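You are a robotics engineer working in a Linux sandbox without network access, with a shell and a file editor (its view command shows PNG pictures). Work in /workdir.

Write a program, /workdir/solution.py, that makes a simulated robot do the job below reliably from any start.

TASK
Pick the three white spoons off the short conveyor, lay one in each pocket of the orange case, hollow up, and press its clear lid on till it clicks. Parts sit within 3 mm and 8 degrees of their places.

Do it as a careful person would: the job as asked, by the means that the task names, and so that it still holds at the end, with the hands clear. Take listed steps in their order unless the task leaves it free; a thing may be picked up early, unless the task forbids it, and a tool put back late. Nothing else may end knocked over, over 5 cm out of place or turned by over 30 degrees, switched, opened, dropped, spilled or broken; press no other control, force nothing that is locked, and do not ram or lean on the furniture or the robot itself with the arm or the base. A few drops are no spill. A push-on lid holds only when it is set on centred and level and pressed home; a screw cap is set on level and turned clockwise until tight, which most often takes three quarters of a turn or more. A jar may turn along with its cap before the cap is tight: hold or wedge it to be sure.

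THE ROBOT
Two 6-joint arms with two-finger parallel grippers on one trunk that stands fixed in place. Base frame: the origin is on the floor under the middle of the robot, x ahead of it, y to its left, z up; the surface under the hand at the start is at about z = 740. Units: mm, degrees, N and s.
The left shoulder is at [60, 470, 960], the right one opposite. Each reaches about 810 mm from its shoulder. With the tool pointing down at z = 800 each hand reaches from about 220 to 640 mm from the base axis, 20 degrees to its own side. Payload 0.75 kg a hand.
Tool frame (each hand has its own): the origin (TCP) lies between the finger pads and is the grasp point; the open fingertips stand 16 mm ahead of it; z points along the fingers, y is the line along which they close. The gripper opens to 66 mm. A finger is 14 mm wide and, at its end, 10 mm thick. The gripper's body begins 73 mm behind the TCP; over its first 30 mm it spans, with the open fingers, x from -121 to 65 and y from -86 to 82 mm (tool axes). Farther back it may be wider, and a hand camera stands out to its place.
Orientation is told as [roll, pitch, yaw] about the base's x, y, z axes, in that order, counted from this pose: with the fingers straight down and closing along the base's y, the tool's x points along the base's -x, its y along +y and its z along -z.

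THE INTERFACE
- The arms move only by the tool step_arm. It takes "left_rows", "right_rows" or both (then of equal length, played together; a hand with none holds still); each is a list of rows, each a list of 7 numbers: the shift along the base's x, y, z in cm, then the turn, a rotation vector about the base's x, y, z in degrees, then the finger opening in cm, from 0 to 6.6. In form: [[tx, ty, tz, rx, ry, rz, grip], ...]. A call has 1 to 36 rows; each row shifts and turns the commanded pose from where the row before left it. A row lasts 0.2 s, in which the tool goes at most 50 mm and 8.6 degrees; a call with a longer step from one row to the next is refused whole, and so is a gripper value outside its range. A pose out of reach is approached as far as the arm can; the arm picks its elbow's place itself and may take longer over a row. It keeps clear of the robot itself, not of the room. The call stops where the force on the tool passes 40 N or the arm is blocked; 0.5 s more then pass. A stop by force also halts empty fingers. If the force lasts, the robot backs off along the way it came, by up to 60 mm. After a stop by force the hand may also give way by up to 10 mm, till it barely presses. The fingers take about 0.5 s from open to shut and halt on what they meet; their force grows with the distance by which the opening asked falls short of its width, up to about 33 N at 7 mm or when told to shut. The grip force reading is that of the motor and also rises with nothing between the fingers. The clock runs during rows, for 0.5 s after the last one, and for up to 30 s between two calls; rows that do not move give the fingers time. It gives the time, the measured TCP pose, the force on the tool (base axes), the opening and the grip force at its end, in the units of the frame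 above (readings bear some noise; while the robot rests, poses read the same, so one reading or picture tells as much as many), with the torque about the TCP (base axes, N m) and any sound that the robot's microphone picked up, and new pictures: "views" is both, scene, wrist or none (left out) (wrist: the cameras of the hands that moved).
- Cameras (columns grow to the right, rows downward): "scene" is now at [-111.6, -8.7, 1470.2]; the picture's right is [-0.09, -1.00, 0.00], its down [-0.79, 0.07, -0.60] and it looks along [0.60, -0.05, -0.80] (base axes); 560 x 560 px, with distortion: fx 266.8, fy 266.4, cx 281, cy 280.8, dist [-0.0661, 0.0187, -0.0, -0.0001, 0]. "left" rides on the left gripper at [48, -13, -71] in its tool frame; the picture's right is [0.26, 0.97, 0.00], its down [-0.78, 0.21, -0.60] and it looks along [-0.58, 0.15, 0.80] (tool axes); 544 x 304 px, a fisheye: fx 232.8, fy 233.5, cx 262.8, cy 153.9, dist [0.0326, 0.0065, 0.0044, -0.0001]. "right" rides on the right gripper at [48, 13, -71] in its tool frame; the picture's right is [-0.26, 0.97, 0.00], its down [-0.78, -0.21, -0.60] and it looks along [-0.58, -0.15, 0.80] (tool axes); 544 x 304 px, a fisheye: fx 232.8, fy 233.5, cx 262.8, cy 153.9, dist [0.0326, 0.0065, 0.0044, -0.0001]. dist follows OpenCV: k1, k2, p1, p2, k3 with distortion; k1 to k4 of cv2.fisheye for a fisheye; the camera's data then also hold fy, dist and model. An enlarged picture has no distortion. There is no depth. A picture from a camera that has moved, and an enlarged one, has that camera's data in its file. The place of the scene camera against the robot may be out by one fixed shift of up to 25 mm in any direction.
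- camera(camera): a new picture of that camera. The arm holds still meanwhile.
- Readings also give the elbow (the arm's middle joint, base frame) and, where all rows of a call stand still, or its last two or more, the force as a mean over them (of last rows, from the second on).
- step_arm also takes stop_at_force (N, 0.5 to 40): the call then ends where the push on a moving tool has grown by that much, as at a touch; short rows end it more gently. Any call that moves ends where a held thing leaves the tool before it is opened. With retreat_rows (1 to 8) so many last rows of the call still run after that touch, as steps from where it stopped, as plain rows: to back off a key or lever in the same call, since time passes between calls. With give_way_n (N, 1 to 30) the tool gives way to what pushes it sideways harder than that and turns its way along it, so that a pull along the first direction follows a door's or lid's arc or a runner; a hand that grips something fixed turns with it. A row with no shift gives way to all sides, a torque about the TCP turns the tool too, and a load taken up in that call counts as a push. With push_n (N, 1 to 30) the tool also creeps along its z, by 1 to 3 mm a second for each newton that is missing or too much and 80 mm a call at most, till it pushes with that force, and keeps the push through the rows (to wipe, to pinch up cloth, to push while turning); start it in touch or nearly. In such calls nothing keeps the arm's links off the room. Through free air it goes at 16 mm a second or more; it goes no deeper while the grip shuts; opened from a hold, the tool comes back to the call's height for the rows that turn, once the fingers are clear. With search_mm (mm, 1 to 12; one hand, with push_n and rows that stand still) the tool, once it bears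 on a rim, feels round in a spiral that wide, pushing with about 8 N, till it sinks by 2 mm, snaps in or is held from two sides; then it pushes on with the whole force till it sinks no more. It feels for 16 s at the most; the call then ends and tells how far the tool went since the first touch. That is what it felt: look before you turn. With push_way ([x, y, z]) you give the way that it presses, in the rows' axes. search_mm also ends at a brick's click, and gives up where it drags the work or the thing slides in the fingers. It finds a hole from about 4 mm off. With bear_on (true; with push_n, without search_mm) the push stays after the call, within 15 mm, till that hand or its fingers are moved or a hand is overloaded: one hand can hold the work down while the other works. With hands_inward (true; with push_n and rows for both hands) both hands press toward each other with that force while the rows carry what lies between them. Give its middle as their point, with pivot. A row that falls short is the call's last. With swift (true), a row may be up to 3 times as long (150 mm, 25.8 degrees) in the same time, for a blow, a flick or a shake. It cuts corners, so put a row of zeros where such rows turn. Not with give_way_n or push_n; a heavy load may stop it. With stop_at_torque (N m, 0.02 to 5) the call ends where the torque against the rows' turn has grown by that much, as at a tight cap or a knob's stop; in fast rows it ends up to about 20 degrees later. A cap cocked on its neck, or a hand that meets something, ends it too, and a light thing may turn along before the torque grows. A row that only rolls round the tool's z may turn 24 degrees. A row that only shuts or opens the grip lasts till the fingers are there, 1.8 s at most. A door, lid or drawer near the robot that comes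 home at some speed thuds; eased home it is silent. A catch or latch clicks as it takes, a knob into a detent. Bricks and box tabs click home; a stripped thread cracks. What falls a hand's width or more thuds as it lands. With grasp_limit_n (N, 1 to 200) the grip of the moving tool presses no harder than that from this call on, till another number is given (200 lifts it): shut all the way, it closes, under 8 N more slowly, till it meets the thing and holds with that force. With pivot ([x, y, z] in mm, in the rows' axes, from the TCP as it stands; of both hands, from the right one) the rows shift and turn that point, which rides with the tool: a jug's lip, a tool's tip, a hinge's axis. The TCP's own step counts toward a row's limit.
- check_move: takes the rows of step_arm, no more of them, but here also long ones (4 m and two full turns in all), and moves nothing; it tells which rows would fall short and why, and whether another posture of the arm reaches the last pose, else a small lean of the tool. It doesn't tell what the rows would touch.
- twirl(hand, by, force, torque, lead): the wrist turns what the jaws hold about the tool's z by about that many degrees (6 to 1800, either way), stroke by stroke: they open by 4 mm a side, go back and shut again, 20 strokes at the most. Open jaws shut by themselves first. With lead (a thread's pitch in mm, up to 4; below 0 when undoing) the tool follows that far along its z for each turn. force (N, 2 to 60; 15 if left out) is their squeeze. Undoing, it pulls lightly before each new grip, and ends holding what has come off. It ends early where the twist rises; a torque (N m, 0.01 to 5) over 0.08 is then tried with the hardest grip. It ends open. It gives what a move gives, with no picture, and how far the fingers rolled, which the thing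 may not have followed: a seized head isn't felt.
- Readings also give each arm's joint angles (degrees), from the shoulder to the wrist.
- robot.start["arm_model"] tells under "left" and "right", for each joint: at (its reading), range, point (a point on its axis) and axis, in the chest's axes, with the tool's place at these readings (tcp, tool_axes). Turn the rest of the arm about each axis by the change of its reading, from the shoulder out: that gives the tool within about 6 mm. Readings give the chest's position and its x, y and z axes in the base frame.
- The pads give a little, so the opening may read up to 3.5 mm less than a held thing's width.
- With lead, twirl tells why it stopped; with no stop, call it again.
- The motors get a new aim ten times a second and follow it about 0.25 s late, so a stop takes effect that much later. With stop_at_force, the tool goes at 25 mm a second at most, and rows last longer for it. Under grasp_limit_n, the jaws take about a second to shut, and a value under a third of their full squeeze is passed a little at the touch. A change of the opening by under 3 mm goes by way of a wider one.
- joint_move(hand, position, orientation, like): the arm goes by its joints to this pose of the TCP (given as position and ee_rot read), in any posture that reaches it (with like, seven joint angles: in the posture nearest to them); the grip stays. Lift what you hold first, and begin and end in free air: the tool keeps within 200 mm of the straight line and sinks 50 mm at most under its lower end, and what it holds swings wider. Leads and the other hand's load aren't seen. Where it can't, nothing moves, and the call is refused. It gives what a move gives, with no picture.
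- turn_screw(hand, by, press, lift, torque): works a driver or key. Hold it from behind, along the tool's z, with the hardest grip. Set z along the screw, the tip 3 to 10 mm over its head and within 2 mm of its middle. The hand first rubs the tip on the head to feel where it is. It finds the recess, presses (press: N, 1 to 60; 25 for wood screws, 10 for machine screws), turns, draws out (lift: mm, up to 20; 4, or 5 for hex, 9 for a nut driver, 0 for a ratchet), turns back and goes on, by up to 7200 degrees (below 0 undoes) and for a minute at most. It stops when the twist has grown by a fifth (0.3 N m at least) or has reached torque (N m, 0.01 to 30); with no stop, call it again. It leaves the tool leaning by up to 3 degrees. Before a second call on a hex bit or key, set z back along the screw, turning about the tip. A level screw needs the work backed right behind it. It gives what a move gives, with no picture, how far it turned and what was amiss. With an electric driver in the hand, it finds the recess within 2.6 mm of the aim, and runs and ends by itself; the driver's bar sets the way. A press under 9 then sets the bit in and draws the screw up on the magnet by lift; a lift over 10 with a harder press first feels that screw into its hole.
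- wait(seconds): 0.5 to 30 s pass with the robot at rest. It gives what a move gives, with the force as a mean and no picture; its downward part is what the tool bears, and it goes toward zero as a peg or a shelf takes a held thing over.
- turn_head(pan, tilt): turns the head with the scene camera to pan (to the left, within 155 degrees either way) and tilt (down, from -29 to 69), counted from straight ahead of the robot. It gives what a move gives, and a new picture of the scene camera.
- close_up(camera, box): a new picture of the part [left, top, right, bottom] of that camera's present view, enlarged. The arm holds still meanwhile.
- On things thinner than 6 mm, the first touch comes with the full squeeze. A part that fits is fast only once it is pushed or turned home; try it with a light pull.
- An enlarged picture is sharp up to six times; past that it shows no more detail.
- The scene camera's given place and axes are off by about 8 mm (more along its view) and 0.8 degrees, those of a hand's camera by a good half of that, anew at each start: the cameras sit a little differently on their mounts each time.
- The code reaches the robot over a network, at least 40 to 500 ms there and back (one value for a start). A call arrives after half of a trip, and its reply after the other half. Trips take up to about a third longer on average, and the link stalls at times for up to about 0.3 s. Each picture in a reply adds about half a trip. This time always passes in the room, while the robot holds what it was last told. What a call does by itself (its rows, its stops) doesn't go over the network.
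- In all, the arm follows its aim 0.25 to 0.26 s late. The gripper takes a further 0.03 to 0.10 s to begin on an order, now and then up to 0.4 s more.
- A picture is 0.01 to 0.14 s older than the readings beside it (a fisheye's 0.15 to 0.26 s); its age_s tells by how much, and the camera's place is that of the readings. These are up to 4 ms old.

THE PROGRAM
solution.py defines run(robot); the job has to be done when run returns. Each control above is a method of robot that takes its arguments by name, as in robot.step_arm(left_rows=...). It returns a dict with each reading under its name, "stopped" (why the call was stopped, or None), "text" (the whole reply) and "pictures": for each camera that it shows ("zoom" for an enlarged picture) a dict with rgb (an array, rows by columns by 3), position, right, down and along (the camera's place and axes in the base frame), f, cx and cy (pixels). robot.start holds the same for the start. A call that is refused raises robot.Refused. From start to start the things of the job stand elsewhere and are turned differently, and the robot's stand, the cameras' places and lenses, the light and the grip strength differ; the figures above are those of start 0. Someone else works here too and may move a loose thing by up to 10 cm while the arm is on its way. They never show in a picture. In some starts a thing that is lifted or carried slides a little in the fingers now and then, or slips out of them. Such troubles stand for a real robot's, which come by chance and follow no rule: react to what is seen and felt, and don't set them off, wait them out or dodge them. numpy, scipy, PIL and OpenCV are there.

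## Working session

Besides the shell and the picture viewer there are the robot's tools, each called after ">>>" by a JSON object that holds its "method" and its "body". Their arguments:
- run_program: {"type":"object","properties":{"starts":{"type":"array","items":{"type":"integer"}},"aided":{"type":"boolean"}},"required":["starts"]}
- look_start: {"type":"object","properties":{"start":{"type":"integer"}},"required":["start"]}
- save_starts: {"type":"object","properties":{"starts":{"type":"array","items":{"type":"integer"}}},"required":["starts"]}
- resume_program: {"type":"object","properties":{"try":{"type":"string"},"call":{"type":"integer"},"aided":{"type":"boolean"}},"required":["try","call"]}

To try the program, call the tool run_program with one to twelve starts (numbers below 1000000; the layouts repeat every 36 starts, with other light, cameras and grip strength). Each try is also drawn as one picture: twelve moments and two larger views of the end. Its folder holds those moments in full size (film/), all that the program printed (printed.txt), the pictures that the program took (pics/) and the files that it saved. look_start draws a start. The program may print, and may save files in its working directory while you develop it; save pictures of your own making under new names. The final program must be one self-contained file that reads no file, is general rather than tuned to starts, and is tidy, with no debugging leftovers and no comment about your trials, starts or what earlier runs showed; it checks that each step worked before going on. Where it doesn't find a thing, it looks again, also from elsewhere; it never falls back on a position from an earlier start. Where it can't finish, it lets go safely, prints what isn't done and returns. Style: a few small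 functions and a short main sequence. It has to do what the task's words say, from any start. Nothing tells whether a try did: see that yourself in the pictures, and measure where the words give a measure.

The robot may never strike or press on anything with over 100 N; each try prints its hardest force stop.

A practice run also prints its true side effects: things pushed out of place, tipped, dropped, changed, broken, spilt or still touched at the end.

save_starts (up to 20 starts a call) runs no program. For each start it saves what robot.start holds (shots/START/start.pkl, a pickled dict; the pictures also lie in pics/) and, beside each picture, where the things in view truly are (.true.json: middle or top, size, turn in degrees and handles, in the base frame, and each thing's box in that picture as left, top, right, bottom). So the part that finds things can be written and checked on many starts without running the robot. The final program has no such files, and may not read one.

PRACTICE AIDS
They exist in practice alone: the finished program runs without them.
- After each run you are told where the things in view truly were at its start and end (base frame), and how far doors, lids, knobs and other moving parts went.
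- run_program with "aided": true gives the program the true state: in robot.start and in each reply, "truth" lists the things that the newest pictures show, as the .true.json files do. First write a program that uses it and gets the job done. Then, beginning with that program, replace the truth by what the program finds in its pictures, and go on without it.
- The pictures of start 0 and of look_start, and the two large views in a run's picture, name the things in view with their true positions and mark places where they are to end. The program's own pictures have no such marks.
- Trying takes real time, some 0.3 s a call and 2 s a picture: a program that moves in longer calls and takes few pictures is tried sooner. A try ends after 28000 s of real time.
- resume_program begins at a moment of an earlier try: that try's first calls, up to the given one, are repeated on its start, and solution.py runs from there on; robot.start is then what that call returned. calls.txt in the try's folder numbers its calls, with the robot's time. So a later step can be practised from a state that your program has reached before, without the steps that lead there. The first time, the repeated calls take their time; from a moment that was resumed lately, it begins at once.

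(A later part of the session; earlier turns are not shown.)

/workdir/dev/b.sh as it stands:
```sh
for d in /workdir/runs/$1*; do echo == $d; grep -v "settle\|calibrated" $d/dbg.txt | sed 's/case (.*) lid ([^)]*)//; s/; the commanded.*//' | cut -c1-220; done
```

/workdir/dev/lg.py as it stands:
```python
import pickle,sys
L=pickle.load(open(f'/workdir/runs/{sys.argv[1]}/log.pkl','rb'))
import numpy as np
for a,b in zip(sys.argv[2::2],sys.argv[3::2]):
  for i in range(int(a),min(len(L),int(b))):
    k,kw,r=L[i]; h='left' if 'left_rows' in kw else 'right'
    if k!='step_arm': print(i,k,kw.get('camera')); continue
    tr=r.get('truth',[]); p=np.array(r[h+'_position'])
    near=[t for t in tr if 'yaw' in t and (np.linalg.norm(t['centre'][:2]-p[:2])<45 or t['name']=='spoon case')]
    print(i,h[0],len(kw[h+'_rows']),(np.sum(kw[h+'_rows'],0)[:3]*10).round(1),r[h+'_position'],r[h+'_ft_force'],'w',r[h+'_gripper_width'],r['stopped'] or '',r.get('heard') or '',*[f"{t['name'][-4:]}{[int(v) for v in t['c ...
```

>>> {"method": "run_program", "body": {"starts": [79,81,50,51,55,61,72,57], "aided": true}}

```text
start 79: the program ran to its end; ended at 396 s after 174 calls; force stops 0; side effects: none; picture: runs/037_start79/film.png
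truly, at the start (base frame, mm): spoon case middle [385.0, -81.0, 750.0], turned 100.0 degrees; long spoon middle [500.0, 72.0, 814.0], turned -169.0 degrees; long spoon middle [505.0, -105.0, 814.0], turned -47.0 degrees; long spoon middle [500.0, -201.0, 814.0], turned -70.0 degrees; case lid middle [343.0, -326.0, 757.0], turned 75.0 degrees; long scorched spoon middle [505.0, -5.0, 814.0], turned 38.0 degrees; long scorched spoon middle [500.0, -300.0, 814.0], turned -160.0 degrees
truly, at the end (base frame, mm): spoon case middle [458.0, -120.0, 750.0], turned 97.0 degrees; long spoon middle [500.0, 72.0, 814.0], turned -169.0 degrees; long spoon middle [505.0, -105.0, 814.0], turned -47.0 degrees; long spoon middle [500.0, -201.0, 814.0], turned -70.0 degrees; case lid middle [343.0, -326.0, 757.0], turned 75.0 degrees; long scorched spoon middle [500.0, -300.0, 814.0], turned -160.0 degrees; door lever middle [672.0, 562.0, 1021.0], turned to -0.0 degrees (shut 0.0, open 40.0)
truly, parts that move: door lever turns from 0 (shut) to 40 (open) degrees: -0 at the start, -0 to -0 on the way, -0 at the end
Not done 10 setbacks

start 81: the program ran to its end; ended at 613 s after 240 calls; force stops 0; side effects: none; picture: runs/037_start81/film.png
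truly, at the start (base frame, mm): spoon case middle [352.0, 345.0, 750.0], turned -104.0 degrees; long spoon middle [469.0, 338.0, 814.0], turned -130.0 degrees; long spoon middle [502.0, 96.0, 814.0], turned 163.0 degrees; long spoon middle [484.0, -12.0, 814.0], turned 92.0 degrees; case lid middle [313.0, 2.0, 757.0], turned -90.0 degrees; long scorched spoon middle [505.0, 195.0, 814.0], turned 38.0 degrees
truly, at the end (base frame, mm): spoon case middle [335.0, 354.0, 750.0], turned -98.0 degrees; long spoon middle [343.0, 413.0, 758.0], turned -8.0 degrees; long spoon middle [335.0, 354.0, 758.0], turned -8.0 degrees; long spoon middle [327.0, 294.0, 758.0], turned -8.0 degrees; case lid middle [335.0, 354.0, 771.0], turned -98.0 degrees; long scorched spoon middle [505.0, 195.0, 814.0], turned 38.0 degrees; door lever middle [672.0, 761.0, 1021.0], turned to -0.0 degrees (shut 0.0, open 40.0)
truly, parts that move: door lever turns from 0 (shut) to 40 (open) degrees: -0 at the start, -0 to -0 on the way, -0 at the end
Done: th 3 setbacks

start 50: the program ran to its end; ended at 3167 s after 584 calls; force stops 0; side effects: none; picture: runs/037_start50/film.png
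truly, at the start (base frame, mm): spoon case middle [360.0, 139.0, 750.0], turned -69.0 degrees; long spoon middle [514.0, 183.0, 814.0], turned 45.0 degrees; long spoon middle [537.0, -12.0, 814.0], turned -112.0 degrees; long spoon middle [493.0, -126.0, 814.0], turned -178.0 degrees; case lid middle [345.0, -172.0, 757.0], turned -118.0 degrees; long scorched spoon middle [500.0, -200.0, 814.0], turned -160.0 degrees; long scorched spoon middle [505.0, 95.0, 814.0], turned 38.0 degrees
truly, at the end (base frame, mm): spoon case middle [344.0, 131.0, 750.0], turned -77.0 degrees; long spoon middle [331.0, 190.0, 758.0], turned 13.0 degrees; long spoon middle [174.0, 50.0, 50.0], turned -53.0 degrees; long spoon middle [401.0, -49.0, 744.0], turned -83.0 degrees; case lid middle [345.0, -172.0, 757.0], turned -118.0 degrees; door lever middle [672.0, 661.0, 1021.0], turned to -0.0 degrees (shut 0.0, open 40.0); long scorched spoon middle [500.0, -200.0, 814.0], turned -160.0 degrees
truly, parts that move: door lever turns from 0 (shut) to 40 (open) degrees: -0 at the start, -0 to -0 on the way, -0 at the end
Not done 34 setbacks

start 51: the program ran to its end; ended at 451 s after 178 calls; force stops 0; side effects: none; picture: runs/037_start51/film.png
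truly, at the start (base frame, mm): spoon case middle [335.0, 67.0, 750.0], turned -89.0 degrees; long spoon middle [482.0, 186.0, 814.0], turned -4.0 degrees; long spoon middle [487.0, -23.0, 814.0], turned 164.0 degrees; long spoon middle [508.0, -115.0, 814.0], turned 94.0 degrees; case lid middle [334.0, -166.0, 757.0], turned 90.0 degrees; long scorched spoon middle [505.0, 95.0, 814.0], turned 38.0 degrees; long scorched spoon middle [500.0, -200.0, 814.0], turned -160.0 degrees
truly, at the end (base frame, mm): spoon case middle [329.0, 70.0, 750.0], turned -89.0 degrees; long spoon middle [330.0, 130.0, 758.0], turned 1.0 degrees; long spoon middle [331.0, 70.0, 758.0], turned 1.0 degrees; long spoon middle [331.0, 10.0, 758.0], turned 2.0 degrees; case lid middle [329.0, 70.0, 771.0], turned 91.0 degrees; door lever middle [672.0, 661.0, 1021.0], turned to -0.0 degrees (shut 0.0, open 40.0); long scorched spoon middle [500.0, -200.0, 814.0], turned -160.0 degrees
truly, parts that move: door lever turns from 0 (shut) to 40 (open) degrees: -0 at the start, -0 to -0 on the way, -0 at the end
Done: th 0 setbacks

start 55: the program ran to its end; ended at 454 s after 165 calls; force stops 0; side effects: none; picture: runs/037_start55/film.png
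truly, at the start (base frame, mm): spoon case middle [332.0, 89.0, 750.0], turned -78.0 degrees; long spoon middle [512.0, 189.0, 814.0], turned -93.0 degrees; long spoon middle [486.0, 1.0, 814.0], turned 140.0 degrees; long spoon middle [491.0, -96.0, 814.0], turned -69.0 degrees; case lid middle [327.0, -130.0, 757.0], turned 90.0 degrees; long scorched spoon middle [500.0, -200.0, 814.0], turned -160.0 degrees; long scorched spoon middle [505.0, 95.0, 814.0], turned 38.0 degrees
truly, at the end (base frame, mm): spoon case middle [327.0, 94.0, 750.0], turned -78.0 degrees; long spoon middle [315.0, 152.0, 758.0], turned 11.0 degrees; long spoon middle [328.0, 93.0, 758.0], turned 13.0 degrees; long spoon middle [341.0, 34.0, 758.0], turned 10.0 degrees; case lid middle [327.0, 94.0, 771.0], turned 102.0 degrees; door lever middle [672.0, 661.0, 1021.0], turned to -0.0 degrees (shut 0.0, open 40.0); long scorched spoon middle [500.0, -200.0, 814.0], turned -160.0 degrees
truly, parts that move: door lever turns from 0 (shut) to 40 (open) degrees: -0 at the start, -0 to -0 on the way, -0 at the end
Done: th 0 setbacks

start 61: the program ran to its end; ended at 467 s after 202 calls; force stops 0; side effects: none; picture: runs/037_start61/film.png
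truly, at the start (base frame, mm): spoon case middle [344.0, 144.0, 750.0], turned 87.0 degrees; long spoon middle [473.0, 246.0, 814.0], turned -164.0 degrees; long spoon middle [489.0, -29.0, 814.0], turned -111.0 degrees; long spoon middle [502.0, -126.0, 814.0], turned -155.0 degrees; case lid middle [329.0, -132.0, 757.0], turned -80.0 degrees; long scorched spoon middle [505.0, 95.0, 814.0], turned 38.0 degrees; long scorched spoon middle [500.0, -200.0, 814.0], turned -160.0 degrees
truly, at the end (base frame, mm): spoon case middle [338.0, 151.0, 750.0], turned 87.0 degrees; long spoon middle [341.0, 212.0, 758.0], turned 177.0 degrees; long spoon middle [334.0, 92.0, 758.0], turned 177.0 degrees; long spoon middle [338.0, 151.0, 758.0], turned 176.0 degrees; case lid middle [338.0, 151.0, 771.0], turned -93.0 degrees; door lever middle [672.0, 661.0, 1021.0], turned to -0.0 degrees (shut 0.0, open 40.0); long scorched spoon middle [500.0, -200.0, 814.0], turned -160.0 degrees
truly, parts that move: door lever turns from 0 (shut) to 40 (open) degrees: -0 at the start, -0 to -0 on the way, -0 at the end
Done: th 1 setbacks

start 72: the program ran to its end; ended at 837 s after 295 calls; force stops 0; side effects: none; picture: runs/037_start72/film.png
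truly, at the start (base frame, mm): spoon case middle [417.0, 81.0, 750.0], turned 116.0 degrees; long spoon middle [556.0, 189.0, 814.0], turned -52.0 degrees; long spoon middle [550.0, -5.0, 814.0], turned 162.0 degrees; long spoon middle [525.0, -105.0, 814.0], turned -65.0 degrees; case lid middle [398.0, -163.0, 757.0], turned -105.0 degrees; long scorched spoon middle [550.0, -200.0, 814.0], turned -160.0 degrees; long scorched spoon middle [555.0, 95.0, 814.0], turned 38.0 degrees
truly, at the end (base frame, mm): spoon case middle [367.0, 128.0, 750.0], turned 106.0 degrees; long spoon middle [350.0, 186.0, 758.0], turned -164.0 degrees; long spoon middle [366.0, 129.0, 758.0], turned -163.0 degrees; long spoon middle [383.0, 70.0, 758.0], turned -164.0 degrees; case lid middle [367.0, 128.0, 771.0], turned -73.0 degrees; door lever middle [722.0, 661.0, 1021.0], turned to -0.0 degrees (shut 0.0, open 40.0); long scorched spoon middle [550.0, -200.0, 814.0], turned -160.0 degrees
truly, parts that move: door lever turns from 0 (shut) to 40 (open) degrees: -0 at the start, -0 to -0 on the way, -0 at the end
Done: th 4 setbacks

start 57: the program ran to its end; ended at 538 s after 197 calls; force stops 0; side effects: none; picture: runs/037_start57/film.png
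truly, at the start (base frame, mm): spoon case middle [411.0, 73.0, 750.0], turned -92.0 degrees; long spoon middle [542.0, 193.0, 814.0], turned 46.0 degrees; long spoon middle [547.0, -66.0, 814.0], turned 95.0 degrees; long spoon middle [542.0, -167.0, 814.0], turned 49.0 degrees; case lid middle [394.0, -161.0, 757.0], turned -82.0 degrees; long scorched spoon middle [550.0, -250.0, 814.0], turned -160.0 degrees; long scorched spoon middle [555.0, 45.0, 814.0], turned 38.0 degrees
truly, at the end (base frame, mm): spoon case middle [401.0, 78.0, 750.0], turned -91.0 degrees; long spoon middle [404.0, 137.0, 758.0], turned -1.0 degrees; long spoon middle [402.0, 78.0, 758.0], turned -2.0 degrees; long spoon middle [402.0, 19.0, 758.0], turned -2.0 degrees; case lid middle [401.0, 78.0, 771.0], turned -91.0 degrees; long scorched spoon middle [550.0, -250.0, 814.0], turned -160.0 degrees; door lever middle [722.0, 611.0, 1021.0], turned to -0.0 degrees (shut 0.0, open 40.0)
truly, parts that move: door lever turns from 0 (shut) to 40 (open) degrees: -0 at the start, -0 to -0 on the way, -0 at the end
Done: th 2 setbacks
```

```bash
cd /workdir; python3 dev/j.py 037 | cut -c1-220; grep -h -A2 "# .*left the tool" runs/037*/dbg.txt | grep survey | sed 's/case (.*) lid ([^)]*)//' | cut -c1-200; grep -h "held long" runs/037*/dbg.txt | awk '{print}' | cut -c1-80 | head -30
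```

```text
037_start50 Not done  [-0.4 +0.6 z758 y0 t0] [-19.3 -183.9 z50 y-66 t0] [+8.2 +15.0 z744 y-96 t180] lid z757 case moved 18 -8
      # 88 261.9 stopped in row 9 (right hand): the held thing left the tool; the commanded pose is now the
      stopped in row 9 (right hand): the held thing | # 88 261.9 stopped in row 9 (right hand): the held thing left the tool; the commanded pose is now the
      no hand reaches the thing that has to be slid | survey 93 267.7 case (345.1 129.4 740.1 y-76.5 r-0.1 p-0.1) lid (346.1 -169.3 740.0 y61.5 r-0.0 p-0.0) [(404, -48, 740, -84), (538, -11, 810, -112)] {
      no hand reaches the thing that has to be slid | survey 96 267.7 case (345.1 129.4 740.1 y-76.5 r-0.1 p-0.1) lid (346.3 -169.4 740.0 y62.6 r-0.0 p-0.0) [(404, -48, 740, -84), (538, -11, 810, -112)] {
      no hand reaches the thing that has to be slid | survey 99 267.7 case (345.1 129.4 740.1 y-76.5 r-0.1 p-0.1) lid (346.2 -169.3 740.0 y62.1 r-0.0 p-0.0) [(404, -48, 740, -84), (538, -11, 810, -113)] {
      no hand reaches the thing that has to be slid | survey 102 267.7 case (345.1 129.4 740.1 y-76.5 r-0.1 p-0.1) lid (346.1 -169.3 740.0 y62.5 r-0.0 p-0.0) [(404, -48, 740, -84), (538, -11, 810, -112)] 
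      no hand reaches the thing that has to be slid | survey 105 267.7 case (345.1 129.4 740.1 y-76.5 r-0.1 p-0.1) lid (346.2 -169.3 740.0 y62.8 r-0.0 p-0.0) [(404, -48, 740, -84), (538, -11, 810, -112)] 
      no hand reaches the thing that has to be slid | survey 108 267.7 case (345.1 129.4 740.1 y-76.5 r-0.1 p-0.1) lid (346.2 -169.3 740.0 y62.4 r-0.0 p-0.0) [(404, -48, 740, -84), (538, -11, 810, -112)] 
      # 139 502.3 stopped in row 11 (left hand): the held thing left the tool; the commanded pose is now the thud
      stopped in row 11 (left hand): the held thing | # 139 502.3 stopped in row 11 (left hand): the held thing left the tool; the commanded pose is now the thud
      no hand reaches the thing that has to be slid | survey 145 510.1 case (345.1 129.3 740.1 y-76.6 r-0.1 p-0.1) lid (346.2 -169.4 740.0 y62.3 r-0.0 p-0.0) [] {0} tilts [((401.0, -49.0, 744.0), 180)]
      a thing is no longer where it was | 170 FAILED spot long spoon expected (427.7 188.8 810.1 y82.5 r0.0 p0.0) last (394.4 212.8 810.0 y81.6 r-0.2 p0.3) 0.05 true [331.0, 190.0, 758.0] y13.
      a thing is no longer where it was | 186 FAILED spot long spoon expected (427.4 187.0 810.0 y82.1 r0.0 p0.0) last (395.7 182.0 810.0 y91.8 r-0.0 p0.3) 0.05 true [331.0, 190.0, 758.0] y13.
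      no hand reaches the thing that has to be slid | survey 190 749.6 case (345.1 129.4 740.1 y-76.5 r-0.1 p-0.1) lid (346.1 -169.3 740.0 y61.9 r-0.0 p-0.0) [] {0} tilts [((401.0, -49.0, 744.0), 180)]
      no hand reaches the thing that has to be slid | survey 203 837.6 case (345.2 129.4 740.1 y-76.5 r-0.1 p-0.1) lid (346.2 -169.3 740.0 y61.9 r-0.0 p-0.0) [] {0} tilts [((401.0, -49.0, 744.0), 180)]
      no hand reaches the thing that has to be slid | survey 216 935.7 case (345.2 129.4 740.1 y-76.5 r-0.1 p-0.1) lid (346.2 -169.4 740.0 y63.1 r-0.0 p-0.0) [] {0} tilts [((401.0, -49.0, 744.0), 180)]
      a thing is no longer where it was | 241 FAILED spot long spoon expected (425.5 8.8 809.8 y-93.7 r0.0 p-0.0) last (423.5 -12.9 810.0 y-113.9 r0.2 p-0.2) 0.11 true [401.0, -49.0, 744.0] y-
      a thing is no longer where it was | 281 FAILED spot long spoon expected (420.4 9.4 809.8 y-95.5 r0.0 p-0.0) last (430.8 38.9 809.8 y-82.7 r0.0 p0.8) 0.10 true [401.0, -49.0, 744.0] y-83.
      no hand reaches the thing that has to be slid | survey 286 1371.3 case (345.1 129.4 740.1 y-76.5 r-0.1 p-0.1) lid (346.2 -169.4 740.0 y62.2 r-0.0 p-0.0) [] {0} tilts [((401.0, -49.0, 744.0), 180)]
      a thing is no longer where it was | 311 FAILED spot long spoon expected (427.4 188.1 810.0 y82.3 r0.0 p0.0) last (389.5 214.7 810.1 y91.2 r0.2 p-0.0) 0.03 true [331.0, 190.0, 758.0] y13.
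      no hand reaches the thing that has to be slid | survey 315 1561.0 case (345.1 129.4 740.1 y-76.6 r-0.1 p-0.1) lid (346.2 -169.3 740.0 y62.4 r-0.0 p-0.0) [] {0} tilts [((401.0, -49.0, 744.0), 180)]
      no hand reaches the thing that has to be slid | survey 328 1651.5 case (345.1 129.4 740.1 y-76.5 r-0.1 p-0.1) lid (346.2 -169.3 740.0 y62.1 r-0.0 p-0.0) [] {0} tilts [((401.0, -49.0, 744.0), 180)]
      no hand reaches the thing that has to be slid | survey 341 1740.9 case (345.1 129.4 740.1 y-76.5 r-0.1 p-0.1) lid (346.2 -169.3 740.0 y62.3 r-0.0 p-0.0) [] {0} tilts [((401.0, -49.0, 744.0), 180)]
      a thing is no longer where it was | 366 FAILED spot long spoon expected (428.4 186.4 810.1 y83.4 r0.0 p0.0) last (442.5 182.4 810.2 y75.0 r0.7 p0.2) 0.14 true [331.0, 190.0, 758.0] y13.0
      no hand reaches the thing that has to be slid | survey 392 2054.3 case (345.1 129.4 740.1 y-76.5 r-0.1 p-0.1) lid (346.2 -169.4 740.0 y63.0 r-0.0 p-0.0) [] {0} tilts [((401.0, -49.0, 744.0), 180)]
      no hand reaches the thing that has to be slid | survey 405 2146.2 case (345.1 129.4 740.1 y-76.5 r-0.1 p-0.1) lid (346.3 -169.4 740.0 y63.3 r-0.0 p-0.0) [] {0} tilts [((401.0, -49.0, 744.0), 180)]
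      no hand reaches the thing that has to be slid | survey 445 2366.4 case (345.2 129.4 740.1 y-76.5 r-0.1 p-0.1) lid (346.3 -169.4 740.0 y63.5 r-0.0 p-0.0) [] {0} tilts [((401.0, -49.0, 744.0), 180)]
      no hand reaches the thing that has to be slid | survey 458 2438.9 case (345.1 129.4 740.1 y-76.5 r-0.1 p-0.1) lid (346.4 -169.5 740.0 y63.5 r-0.0 p-0.0) [] {0} tilts [((401.0, -49.0, 744.0), 180)]
      no hand reaches the thing that has to be slid | survey 471 2511.8 case (345.2 129.4 740.1 y-76.5 r-0.1 p-0.1) lid (346.5 -169.6 740.0 y64.3 r-0.0 p-0.0) [] {0} tilts [((401.0, -49.0, 744.0), 180)]
      a thing is no longer where it was | 496 FAILED spot long spoon expected (426.4 226.7 810.0 y87.3 r0.0 p0.0) last (403.4 195.1 809.9 y83.6 r-1.9 p0.9) 0.03 true [331.0, 190.0, 758.0] y13.
      no hand reaches the thing that has to be slid | survey 500 2680.9 case (345.1 129.4 740.1 y-76.6 r-0.1 p-0.1) lid (346.2 -169.3 740.0 y62.2 r-0.0 p-0.0) [] {0} tilts [((401.0, -49.0, 744.0), 180)]
      a thing is no longer where it was | 525 FAILED spot long spoon expected (461.8 -274.1 756.8 y89.7 r0.0 p0.0) last (357.5 -177.7 757.0 y30.5 r-0.0 p-0.0) 0.01 true [401.0, -49.0, 744.0] y
      no hand reaches the thing that has to be slid | survey 529 2852.7 case (345.1 129.4 740.1 y-76.6 r-0.1 p-0.1) lid (346.2 -169.3 740.0 y62.2 r-0.0 p-0.0) [] {0} tilts [((401.0, -49.0, 744.0), 180)]
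      a thing is no longer where it was | 554 FAILED spot long spoon expected (461.6 -275.1 756.8 y89.6 r0.0 p0.0) last (464.5 -267.6 757.0 y-90.0 r-0.1 p-0.6) 0.14 true [401.0, -49.0, 744.0] 
      a thing is no longer where it was | 570 FAILED spot long spoon expected (432.5 241.5 810.0 y-89.2 r0.0 p0.0) last (427.8 244.9 809.5 y-94.7 r-0.3 p-6.4) 0.07 true [331.0, 190.0, 758.0] y
      no hand reaches the thing that has to be slid | survey 574 3091.5 case (345.1 129.4 740.1 y-76.5 r-0.1 p-0.1) lid (346.2 -169.4 740.0 y62.6 r-0.0 p-0.0) [] {0} tilts [((401.0, -49.0, 744.0), 180)]
037_start51 Done: th  [+0.0 +2.0 z758 y0 t0] [+0.0 +2.0 z758 y0 t0] [+0.0 +1.0 z758 y1 t0] lid z771 case moved 7 0
037_start55 Done: th  [+0.8 +0.3 z758 y-1 t0] [+1.2 +0.8 z758 y1 t0] [+1.6 +1.2 z758 y-2 t0] lid z771 case moved 7 0
037_start57 Done: th  [+1.0 +2.0 z758 y0 t0] [-0.0 +1.0 z758 y-1 t0] [-1.0 +2.0 z758 y-1 t0] lid z771 case moved 11 1
      # 106 280.8 stopped in row 4 (right hand): the held thing left the tool; the commanded pose is now the
      stopped in row 4 (right hand): the held thing | # 106 280.8 stopped in row 4 (right hand): the held thing left the tool; the commanded pose is now the
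      # 128 340.2 stopped in row 4 (right hand): the held thing left the tool; the commanded pose is now the
      stopped in row 4 (right hand): the held thing | # 128 340.2 stopped in row 4 (right hand): the held thing left the tool; the commanded pose is now the
037_start61 Done: th  [+1.1 +0.2 z758 y0 t0] [+0.9 +0.9 z758 y0 t0] [+0.0 +0.0 z758 y-1 t0] lid z771 case moved 9 0
      the spoon has not gone down into its pocket | 141 long spoon (349.3 81.7 756.1 y179.1 r2.2 p-7.1) d [2.  1.  3.2 0.5] 0.82 true [343.0, 85.0, 760.0] y178.0 t8
037_start72 Done: th  [+0.4 +0.4 z758 y0 t0] [+1.2 +0.7 z758 y1 t0] [-0.2 +0.6 z758 y0 t0] lid z771 case moved 69 -10
      # 126 361.2 stopped in row 32 (right hand): the held thing left the tool; the commanded pose is now th
      stopped in row 32 (right hand): the held thin | # 126 361.2 stopped in row 32 (right hand): the held thing left the tool; the commanded pose is now th
      the spoon has not gone down into its pocket | 190 long spoon (389.1 70.0 753.8 y-164.9 r-1.4 p0.5) d [-2.1  1.6  0.9 -1.3] 0.81 true [388.0, 68.0, 758.0] y-165.0 t0
      # 249 719.6 stopped in row 12 (left hand): the held thing left the tool; the commanded pose is now the
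      stopped in row 12 (left hand): the held thing | # 249 719.6 stopped in row 12 (left hand): the held thing left the tool; the commanded pose is now the
      # 264 764.3 stopped in row 12 (left hand): the held thing left the tool; the commanded pose is now the
      stopped in row 12 (left hand): the held thing | # 264 764.3 stopped in row 12 (left hand): the held thing left the tool; the commanded pose is now the
037_start79 Not done  [+5.5 -65.1 z814 y4 t0] [+9.2 -48.5 z814 y126 t0] [-25.5 -31.8 z814 y103 t0] lid z757 case moved 83 -3
      the case, the lid or a white spoon is not to  | survey 56 149.4 case False lid False [] set() tilts []
      the case, the lid or a white spoon is not to  | survey 68 176.4 case False lid False [] set() tilts []
      the case, the lid or a white spoon is not to  | survey 80 202.4 case False lid False [] set() tilts []
      the case, the lid or a white spoon is not to  | survey 92 229.6 case False lid False [] set() tilts []
      the case, the lid or a white spoon is not to  | survey 104 253.4 case False lid False [] set() tilts []
      the case, the lid or a white spoon is not to  | survey 116 276.9 case False lid False [] set() tilts []
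      the case, the lid or a white spoon is not to  | survey 128 300.3 case False lid False [] set() tilts []
      the case, the lid or a white spoon is not to  | survey 140 324.2 case False lid False [] set() tilts []
      the case, the lid or a white spoon is not to  | survey 152 348.3 case False lid False [] set() tilts []
      the case, the lid or a white spoon is not to  | survey 164 372.0 case False lid False [] set() tilts []
037_start81 Done: th  [+0.5 -0.3 z758 y0 t0] [+0.0 +0.0 z758 y0 t0] [+0.5 +0.4 z758 y0 t0] lid z771 case moved 19 6
      # 62 189.1 stopped in row 5 (left hand): the held thing left the tool; the commanded pose is now the
      stopped in row 5 (left hand): the held thing  | # 62 189.1 stopped in row 5 (left hand): the held thing left the tool; the commanded pose is now the
      the fingers missed the upturned spoon | settle 104 5 [-0.3  0.6 -1.1  0.   0.2 -0.1] [0.6, -0.9, -2.4]
      the lid has slid in the fingers | 200 spoon case (337.1 340.6 736.3 y-99.3 r0.2 p-0.0) d [-0.3  0.2 -0.1 -0. ] 0.55 true [339.0, 348.0, 750.0] y-98.0 t0
survey 93 267.7  [(404, -48, 740, -84), (538, -11, 810, -112)] {0} UPTURNED (403.5 -48.0 740.3 y-83.9 r0.0 p0.0) tilts [((401.0, -49.0, 744.0), 180)]
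survey 145 510.1  [] {0} tilts [((401.0, -49.0, 744.0), 180)]
survey 134 347.8  [(535, -63, 810, 94)] {0, 2} tilts []
survey 131 368.2  [(406, 15, 740, 15), (389, 74, 757, -177)] {2} true [390.0, 72.0, 759.0] y-177.0 t8 tilts [((390.0, 72.0, 759.0), 8)]
survey 254 727.2  [] {0, 1, 2} tilts []
survey 269 771.9  [] {0, 1, 2} tilts []
survey 67 195.0  [(464, 327, 810, -117), (489, 89, 810, 162), (471, -16, 810, 92)] set() tilts []
    63 held long spoon [ 0.4  0.  -0.8 -0.3  1.1 -0.3] 0.80 true [335.0, 188.0, 
    65 held long spoon [-0.1 -0.   0.1  0.1 -0.1  0.1] 0.82 true [330.0, 191.0, 
    56 held long spoon [-1.4  0.2  0.  -0.3  0.5 -0.6] 0.79 true [320.0, 126.0, 
    58 held long spoon [ 0.2 -0.1 -0.1 -0.3  0.2  0.1] 0.79 true [333.0, 128.0, 
    83 held long spoon [ 0.   0.1 -0.5 -0.   0.6 -0.8] 0.66 true [320.0, 6.0, 86
    85 held long spoon [ 0.2 -0.1 -0.2  0.4  0.3  0.2] 0.81 true [335.0, 4.0, 78
    133 held long spoon [-0.8  0.1 -0.8 -0.7  0.8 -0.1] 0.78 true [338.0, 69.0, 
    135 held long spoon [ 0.4 -0.   0.5  0.   2.7  0.1] 0.80 true [334.0, 69.0, 
    53 held long spoon [ 1.2  0.2 -0.8 -0.2 -1.7  1.8] 0.91 true [325.0, 146.0, 
    55 held long spoon [-0.3  0.3  0.8 -1.3 -1.5  0.6] 0.93 true [316.0, 149.0, 
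    75 held long spoon [ 0.7 -0.5  1.6 -1.   5.4  5.8] 0.71 true [331.0, 28.0, 8
    77 held long spoon [-0.1  0.2 -0.5 -1.5  0.2 -0.2] 0.81 true [344.0, 26.0, 7
    119 held long spoon [-3.6 -0.  -1.6 -0.3  0.6 -0.4] 0.68 true [332.0, 88.0, 
    121 held long spoon [ 0.7  0.3  0.4 -0.3  1.8 -2.6] 0.81 true [332.0, 90.0, 
    55 held long spoon [ 0.6 -0.1 -1.  -0.1 -0.  -0.9] 0.85 true [414.0, 134.0, 
    57 held long spoon [ 0.  -0.  -0.1 -0.   0.3 -0.1] 0.94 true [410.0, 133.0, 
    80 held long spoon [-1.  -0.2 -1.3  0.1 -0.3 -1.5] 0.84 true [394.0, 10.0, 8
    82 held long spoon [ 0.1  0.1 -0.5 -0.3  0.3  0.2] 0.94 true [410.0, 12.0, 7
    145 held long spoon [-0.4 -0.2 -0.7 -0.7 -0.3  1.6] 0.77 true [354.0, 66.0, 
    147 held long spoon [ 0.1 -0.  -0.4  0.2  0.8  0.3] 0.74 true [408.0, 71.0, 
    56 held long spoon [-0.3  0.2  0.1 -0.5  0.4  0.2] 0.64 true [351.0, 205.0, 
    58 held long spoon [ 0.1 -0.1 -0.1  0.1  0.1  0. ] 0.93 true [345.0, 206.0, 
    105 held long spoon [-0.4 -0.1 -1.1 -0.4  0.7  1. ] 0.80 true [343.0, 141.0,
    107 held long spoon [ 0.1 -0.  -0.1 -0.2  0.2 -0.1] 0.81 true [343.0, 149.0,
    131 held long spoon [-2.   0.1 -1.1  0.6  1.2 -0.2] 0.85 true [287.0, 83.0, 
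    133 held long spoon [ 1.3  0.1 -0.2  0.7  3.1 -1.3] 0.85 true [341.0, 84.0, 
    156 held long spoon [ 1.6  0.5 -1.   0.1  7.1  2.2] 0.93 true [347.0, 83.0, 
    158 held long spoon [ 0.1 -0.1 -0.5  0.   0.8 -0.2] 0.92 true [337.0, 88.0, 
    70 held long spoon [ 0.   0.2  0.2  0.4 -0.9  0.5] 0.81 true [361.0, 178.0, 
    72 held long spoon [ 0.1 -0.1 -0.2 -0.1  0.3 -0.1] 0.91 true [355.0, 182.0, 
```

```bash
cd /workdir; export OMP_NUM_THREADS=1; bash dev/b.sh 037_start81 | sed -n 2,48p | cut -c1-190; python3 dev/lg.py 037_start50 85 90 136 141 | cut -c1-200; grep "^plan" runs/037_start50/dbg.txt | head -4;  grep -A7 "^plan \(9\|11\)" runs/037_start57/dbg.txt | cut -c1-170;  python3 dev/lg.py 037_start57 102 108 | cut -c1-200
```

```text
survey 41 98.5  [(463, 327, 810, -132), (489, 89, 810, 162), (471, -16, 810, 92)] set() tilts []
    43 spoon case (350.5 337.6 739.8 y-105.2 r0.0 p-0.0) d [-0.2  0.4 -0.2 -0.1] 0.82 true [352.0, 345.0, 750.0] y-104.0 t0
    slid 50 left (359.7 366.2 772.4 y164.8 r0.0 p-0.0) [-27.9   7.6  -0. ]
survey 55 145.8  [(489, 89, 810, 162), (463, 327, 810, -132), (471, -16, 810, 92)] set() tilts []
plan 55 spoon left cost -0.9 from (463.3 326.9 809.9 y-131.7 r0.0 p-0.0) lean -0 roll 0 to (347.5 400.4 754.2 y-9.2 r0.0 p0.2) 0
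    57 long spoon (466.7 327.9 809.5 y-131.5 r0.0 p-0.0) d [ 3.5  1.  -0.4  0.2] 0.92 true [469.0, 338.0, 814.0] y-130.0 t0
    59 long spoon (467.1 328.0 809.3 y-131.5 r1.0 p-0.4) d [ 0.4  0.1 -0.2 -0.1] 0.91 true [469.0, 338.0, 814.0] y-130.0 t0
    gripped 61 33.7 3.0
  # 62 189.1 stopped in row 5 (left hand): the held thing left the tool
Starting the step again: stopped in row 5 (left hand): the held thing left the tool
survey 67 195.0  [(464, 327, 810, -117), (489, 89, 810, 162), (471, -16, 810, 92)] set() tilts []
plan 67 spoon left cost -0.8 from (463.7 327.4 810.4 y-117.4 r0.0 p-0.0) lean -0 roll 0 to (347.5 400.4 754.1 y-9.2 r0.0 p0.2) 0
    69 long spoon (467.9 328.8 809.4 y-117.6 r0.0 p-0.0) d [ 4.2  1.4 -1.  -0.1] 0.91 true [470.0, 339.0, 814.0] y-117.0 t0
    71 long spoon (467.9 328.9 809.4 y-117.6 r0.8 p-0.2) d [-0.   0.1  0.  -0. ] 0.93 true [470.0, 339.0, 814.0] y-117.0 t0
    gripped 76 33.4 3.0
    79 held long spoon [ 0.1 -0.2  1.6 -0.1  0.3 -1.1] 0.93 true [350.0, 407.0, 865.0] y-7.0 t2
    79 spoon case (337.5 341.4 738.6 y-99.1 r0.2 p-0.0) d [-0.4  0.3 -1.5  0.1] 0.67 true [339.0, 348.0, 750.0] y-98.0 t0
    81 held long spoon [-0.7 -0.5 -0.2 -0.3 -0.5 -4. ] 0.93 true [345.0, 409.0, 781.0] y-4.0 t1
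    81 spoon case (338.0 341.7 739.2 y-99.4 r0.2 p-0.0) d [ 0.5  0.3  0.6 -0.3] 0.66 true [339.0, 348.0, 750.0] y-98.0 t0
    90 spoon case (337.7 341.7 739.0 y-99.3 r0.2 p-0.0) d [-0.3 -0.  -0.2  0.1] 0.68 true [339.0, 348.0, 750.0] y-98.0 t0
    90 long spoon (347.5 400.0 753.7 y-9.3 r1.3 p-0.5) d [ 0.1 -0.9  0.7  0. ] 0.92 true [348.0, 407.0, 758.0] y-8.0 t0
survey 95 250.3  [(489, 89, 810, 162), (477, -15, 810, 77)] {0} UPTURNED (476.6 -15.1 810.2 y76.9 r0.0 p0.0) tilts []
plan 95 upturned spoon right cost 0.1 from (476.6 -15.1 810.2 y76.9 r0.0 p0.0) lean 20 roll 0 to (502.2 -155.0 843.5 y-0.0 r0.0 p-80.0) 259
    97 long spoon (483.8 -14.7 813.7 y92.1 r0.0 p0.0) d [ 7.1  0.4  3.5 15.3] 0.84 true [484.0, -12.0, 814.0] y92.0 t0
    99 long spoon (483.6 -14.1 814.7 y92.0 r2.3 p-1.0) d [-0.2  0.6  1.  -0.2] 0.72 true [484.0, -12.0, 814.0] y92.0 t0
Starting the step again: the fingers missed the upturned spoon
survey 111 292.1  [(489, 89, 810, 162), (471, -16, 810, 92)] {0} tilts []
plan 111 spoon left cost -0.2 from (489.2 89.3 810.5 y162.3 r0.0 p0.0) lean -0 roll 0 to (337.9 341.2 754.1 y-9.2 r-0.0 p0.2) 0
    114 long spoon (495.0 85.5 809.0 y161.6 r0.0 p0.0) d [ 5.7 -3.8 -1.5 -0.7] 0.92 true [502.0, 96.0, 814.0] y163.0 t0
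    116 long spoon (494.7 85.6 808.5 y161.3 r1.4 p-0.6) d [-0.2  0.1 -0.5 -0.3] 0.93 true [502.0, 96.0, 814.0] y163.0 t0
    gripped 120 33.6 3.2
    123 held long spoon [-0.2 -0.1 -0.4 -0.1 -2.7 -0.4] 0.67 true [340.0, 346.0, 875.0] y-8.0 t1
    123 spoon case (337.2 341.6 740.2 y-99.3 r0.2 p0.0) d [-0.7  0.4  0.1 -0.1] 0.73 true [339.0, 348.0, 750.0] y-98.0 t0
    125 held long spoon [ 0.   0.1 -0.1 -0.5  0.1 -0.1] 0.93 true [336.0, 350.0, 782.0] y-8.0 t0
    125 spoon case (337.7 341.6 738.7 y-99.2 r0.2 p0.0) d [ 0.5  0.1 -1.4  0.1] 0.80 true [339.0, 348.0, 750.0] y-98.0 t0
    132 spoon case (337.3 341.6 739.0 y-99.3 r0.2 p-0.0) d [-0.3 -0.   0.3 -0.1] 0.79 true [339.0, 348.0, 750.0] y-98.0 t0
    132 long spoon (337.7 341.8 753.6 y-9.3 r1.0 p-0.4) d [ 0.4  0.2  0.7 -0.1] 0.92 true [339.0, 349.0, 758.0] y-8.0 t0
survey 137 359.7  [(471, -16, 810, 92)] {0, 1} tilts []
plan 137 spoon left cost 1.6 from (470.7 -16.0 809.9 y91.7 r0.0 p0.0) lean 20 roll 0 to (450.1 85.0 810.0 y90.0 r0.0 p0.0) None
    139 long spoon (475.2 -22.1 808.2 y91.0 r0.0 p0.0) d [ 4.5 -6.1 -1.7 -0.6] 0.77 true [484.0, -12.0, 814.0] y92.0 t0
    141 long spoon (475.3 -22.1 808.1 y91.2 r1.5 p-1.1) d [ 0.1 -0.  -0.1  0.2] 0.77 true [484.0, -12.0, 814.0] y92.0 t0
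    gripped 147 33.3 3.4
survey 158 413.9  [(447, 89, 810, 88)] {0, 1} tilts []
plan 158 spoon left cost -0.6 from (447.1 89.2 809.9 y88.1 r0.0 p0.0) lean -0 roll 0 to (328.2 281.9 754.1 y-9.2 r0.0 p0.2) 0
    160 long spoon (450.6 86.3 808.6 y88.2 r0.0 p0.0) d [ 3.5 -2.9 -1.3  0.1] 0.92 true [457.0, 95.0, 814.0] y89.0 t0
    162 long spoon (450.4 86.4 808.5 y88.2 r0.5 p-0.3) d [-0.2  0.2 -0.1  0. ] 0.85 true [457.0, 95.0, 814.0] y89.0 t0
    gripped 167 33.3 3.5
85 r 2 [ 2.7 -2.5  0.9] [489.1, -125.5, 826.8] [-1.5, -0.9, -3.1] w 43.8   case[344, 131, 750] -77 t0 poon[493, -126, 814] -178 t0
86 r 2 [0. 0. 0.] [490.4, -124.8, 827.6] [5.6, 4.7, 0.1] w 33.5   case[344, 131, 750] -77 t0 poon[495, -124, 815] -178 t0
87 r 5 [-0.5 -0.5 43. ] [490.0, -124.9, 865.9] [2.1, 1.4, -2.7] w 33.5   case[344, 131, 750] -77 t0 poon[495, -125, 853] -178 t1
88 r 11 [-190.9  108.2    2.9] [376.4, -47.7, 876.4] [-5.5, -8.5, 0.0] w 17.2 stopped in row 9 (right hand): the held thing left the tool; the commanded pose is now the measured one  case[344, 131, 75
89 r 2 [0. 0. 0.] [376.4, -47.2, 876.7] [-4.9, -4.5, 0.0] w 0.1   case[344, 131, 750] -77 t0 poon[401, -49, 744] -83 t180
136 close_up left
137 l 3 [ -0.6   0.9 -22.9] [299.2, -21.8, 757.8] [0.0, -0.4, 3.5] w 45.2   case[344, 131, 750] -77 t0 poon[304, -18, 744] 179 t0
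138 l 2 [0. 0. 0.] [298.2, -20.7, 756.5] [-1.3, 0.8, 2.6] w 33.6   case[344, 131, 750] -77 t0 poon[303, -16, 744] 179 t0
139 l 11 [  2.9  -3.4 128.5] [301.7, -23.0, 862.2] [0.9, -2.1, 2.4] w 15.2 stopped in row 11 (left hand): the held thing left the tool; the commanded pose is now the measured one thud case[344, 131, 7
140 l 2 [0. 0. 0.] [301.1, -22.0, 858.6] [-0.1, 0.5, 2.1] w 0.3   case[344, 131, 750] -77 t0
plan 54 spoon left cost -0.4 from (515.4 182.3 810.0 y45.9 r0.0 p0.0) lean -0 roll 0 to (331.4 187.4 754.0 y13.4 r0.0 p-0.2) 0
plan 78 spoon right cost 1.9 from (492.1 -124.0 810.7 y-176.5 r0.0 p-0.0) lean -0 roll 0 to (305.6 -20.0 740.0 y180.0 r0.0 p0.0) None
plan 111 spoon right cost 3.9 from (537.8 -11.2 809.9 y-112.4 r0.0 p-0.0) lean -30 roll 0 to (305.6 -20.0 740.0 y180.0 r0.0 p0.0) None
plan 132 spoon left cost -0.0 from (305.7 -17.4 740.1 y179.7 r0.0 p0.0) lean -0 roll 0 to (345.2 129.4 754.1 y13.5 r0.1 p-0.1) 0
plan 98 spoon right cost 3.8 from (534.1 -64.4 809.9 y94.5 r0.0 p0.0) lean 30 roll -4 to (403.8 71.8 754.1 y-1.4 r0.0 p0.1) 0
    100 long spoon (540.1 -66.1 810.0 y95.1 r0.0 p0.0) d [ 6.  -1.7  0.1  0.6] 0.84 true [547.0, -66.0, 814.0] y95.0 t0
    102 long spoon (540.4 -65.7 809.6 y95.2 r0.2 p-0.9) d [ 0.3  0.4 -0.3  0.1] 0.74 true [547.0, -66.0, 814.0] y95.0 t0
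      settle 104 2 [-0.3 -1.  -0.5 -0.1  0.3 -0. ] [-10.9, -6.7, 2.5]
    gripped 105 33.3 3.1
  # 106 280.8 stopped in row 4 (right hand): the held thing left the tool; the commanded pose is now the 
Starting the step again: stopped in row 4 (right hand): the held thing left the tool; the commanded pose is now the measured one
      settle 113 3 [ 2.1  0.7  5.1  0.6 -0.5 -0.2] [14.2, 8.6, -1.7]
--
plan 119 spoon right cost 4.1 from (536.8 -62.9 809.9 y93.3 r0.0 p0.0) lean 30 roll -4 to (403.8 71.8 754.1 y-1.5 r0.0 p0.1) 0
    121 long spoon (542.2 -64.7 809.6 y94.0 r0.0 p0.0) d [ 5.4 -1.8 -0.2  0.7] 0.77 true [550.0, -64.0, 814.0] y94.0 t0
    123 long spoon (542.6 -64.4 809.8 y93.8 r1.0 p-0.6) d [ 0.4  0.3  0.1 -0.2] 0.77 true [550.0, -64.0, 814.0] y94.0 t0
      settle 126 3 [-0.3 -0.3 -0.9  0.2 -0.1  0.2] [0.2, -1.4, 3.8]
    gripped 127 33.2 2.6
  # 128 340.2 stopped in row 4 (right hand): the held thing left the tool; the commanded pose is now the 
Starting the step again: stopped in row 4 (right hand): the held thing left the tool; the commanded pose is now the measured one
survey 134 347.8 case (403.8 71.7 740.1 y-91.5 r0.1 p-0.0) lid (387.1 -157.5 740.0 y97.5 r-0.0 p-0.0) [(535, -63, 810, 94)] {0, 2} tilts []
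102 close_up right
103 r 3 [ -1.    0.7 -21.5] [549.7, -64.6, 834.6] [1.9, 0.5, 2.7] w 44.6   case[411, 73, 750] -92 t0 poon[547, -66, 814] 95 t0
104 r 2 [-0.7  0.6 -1.9] [547.8, -65.4, 830.5] [-10.9, -6.7, 2.5] w 44.6   case[411, 73, 750] -92 t0 poon[547, -66, 814] 95 t0
105 r 2 [0. 0. 0.] [547.7, -65.0, 830.0] [-12.6, -7.1, 2.7] w 33.3   case[411, 73, 750] -92 t0 poon[547, -66, 814] 95 t0
106 r 5 [ 1.7  1.4 57.4] [548.0, -63.7, 853.2] [2.2, 1.3, 2.8] w 22.2 stopped in row 4 (right hand): the held thing left the tool; the commanded pose is now the measured one  case[411, 73, 750] -92 t0
107 r 2 [0. 0. 0.] [546.5, -64.5, 846.8] [4.2, 2.7, 1.7] w 4.1   case[411, 73, 750] -92 t0 poon[546, -66, 814] 94 t0
```

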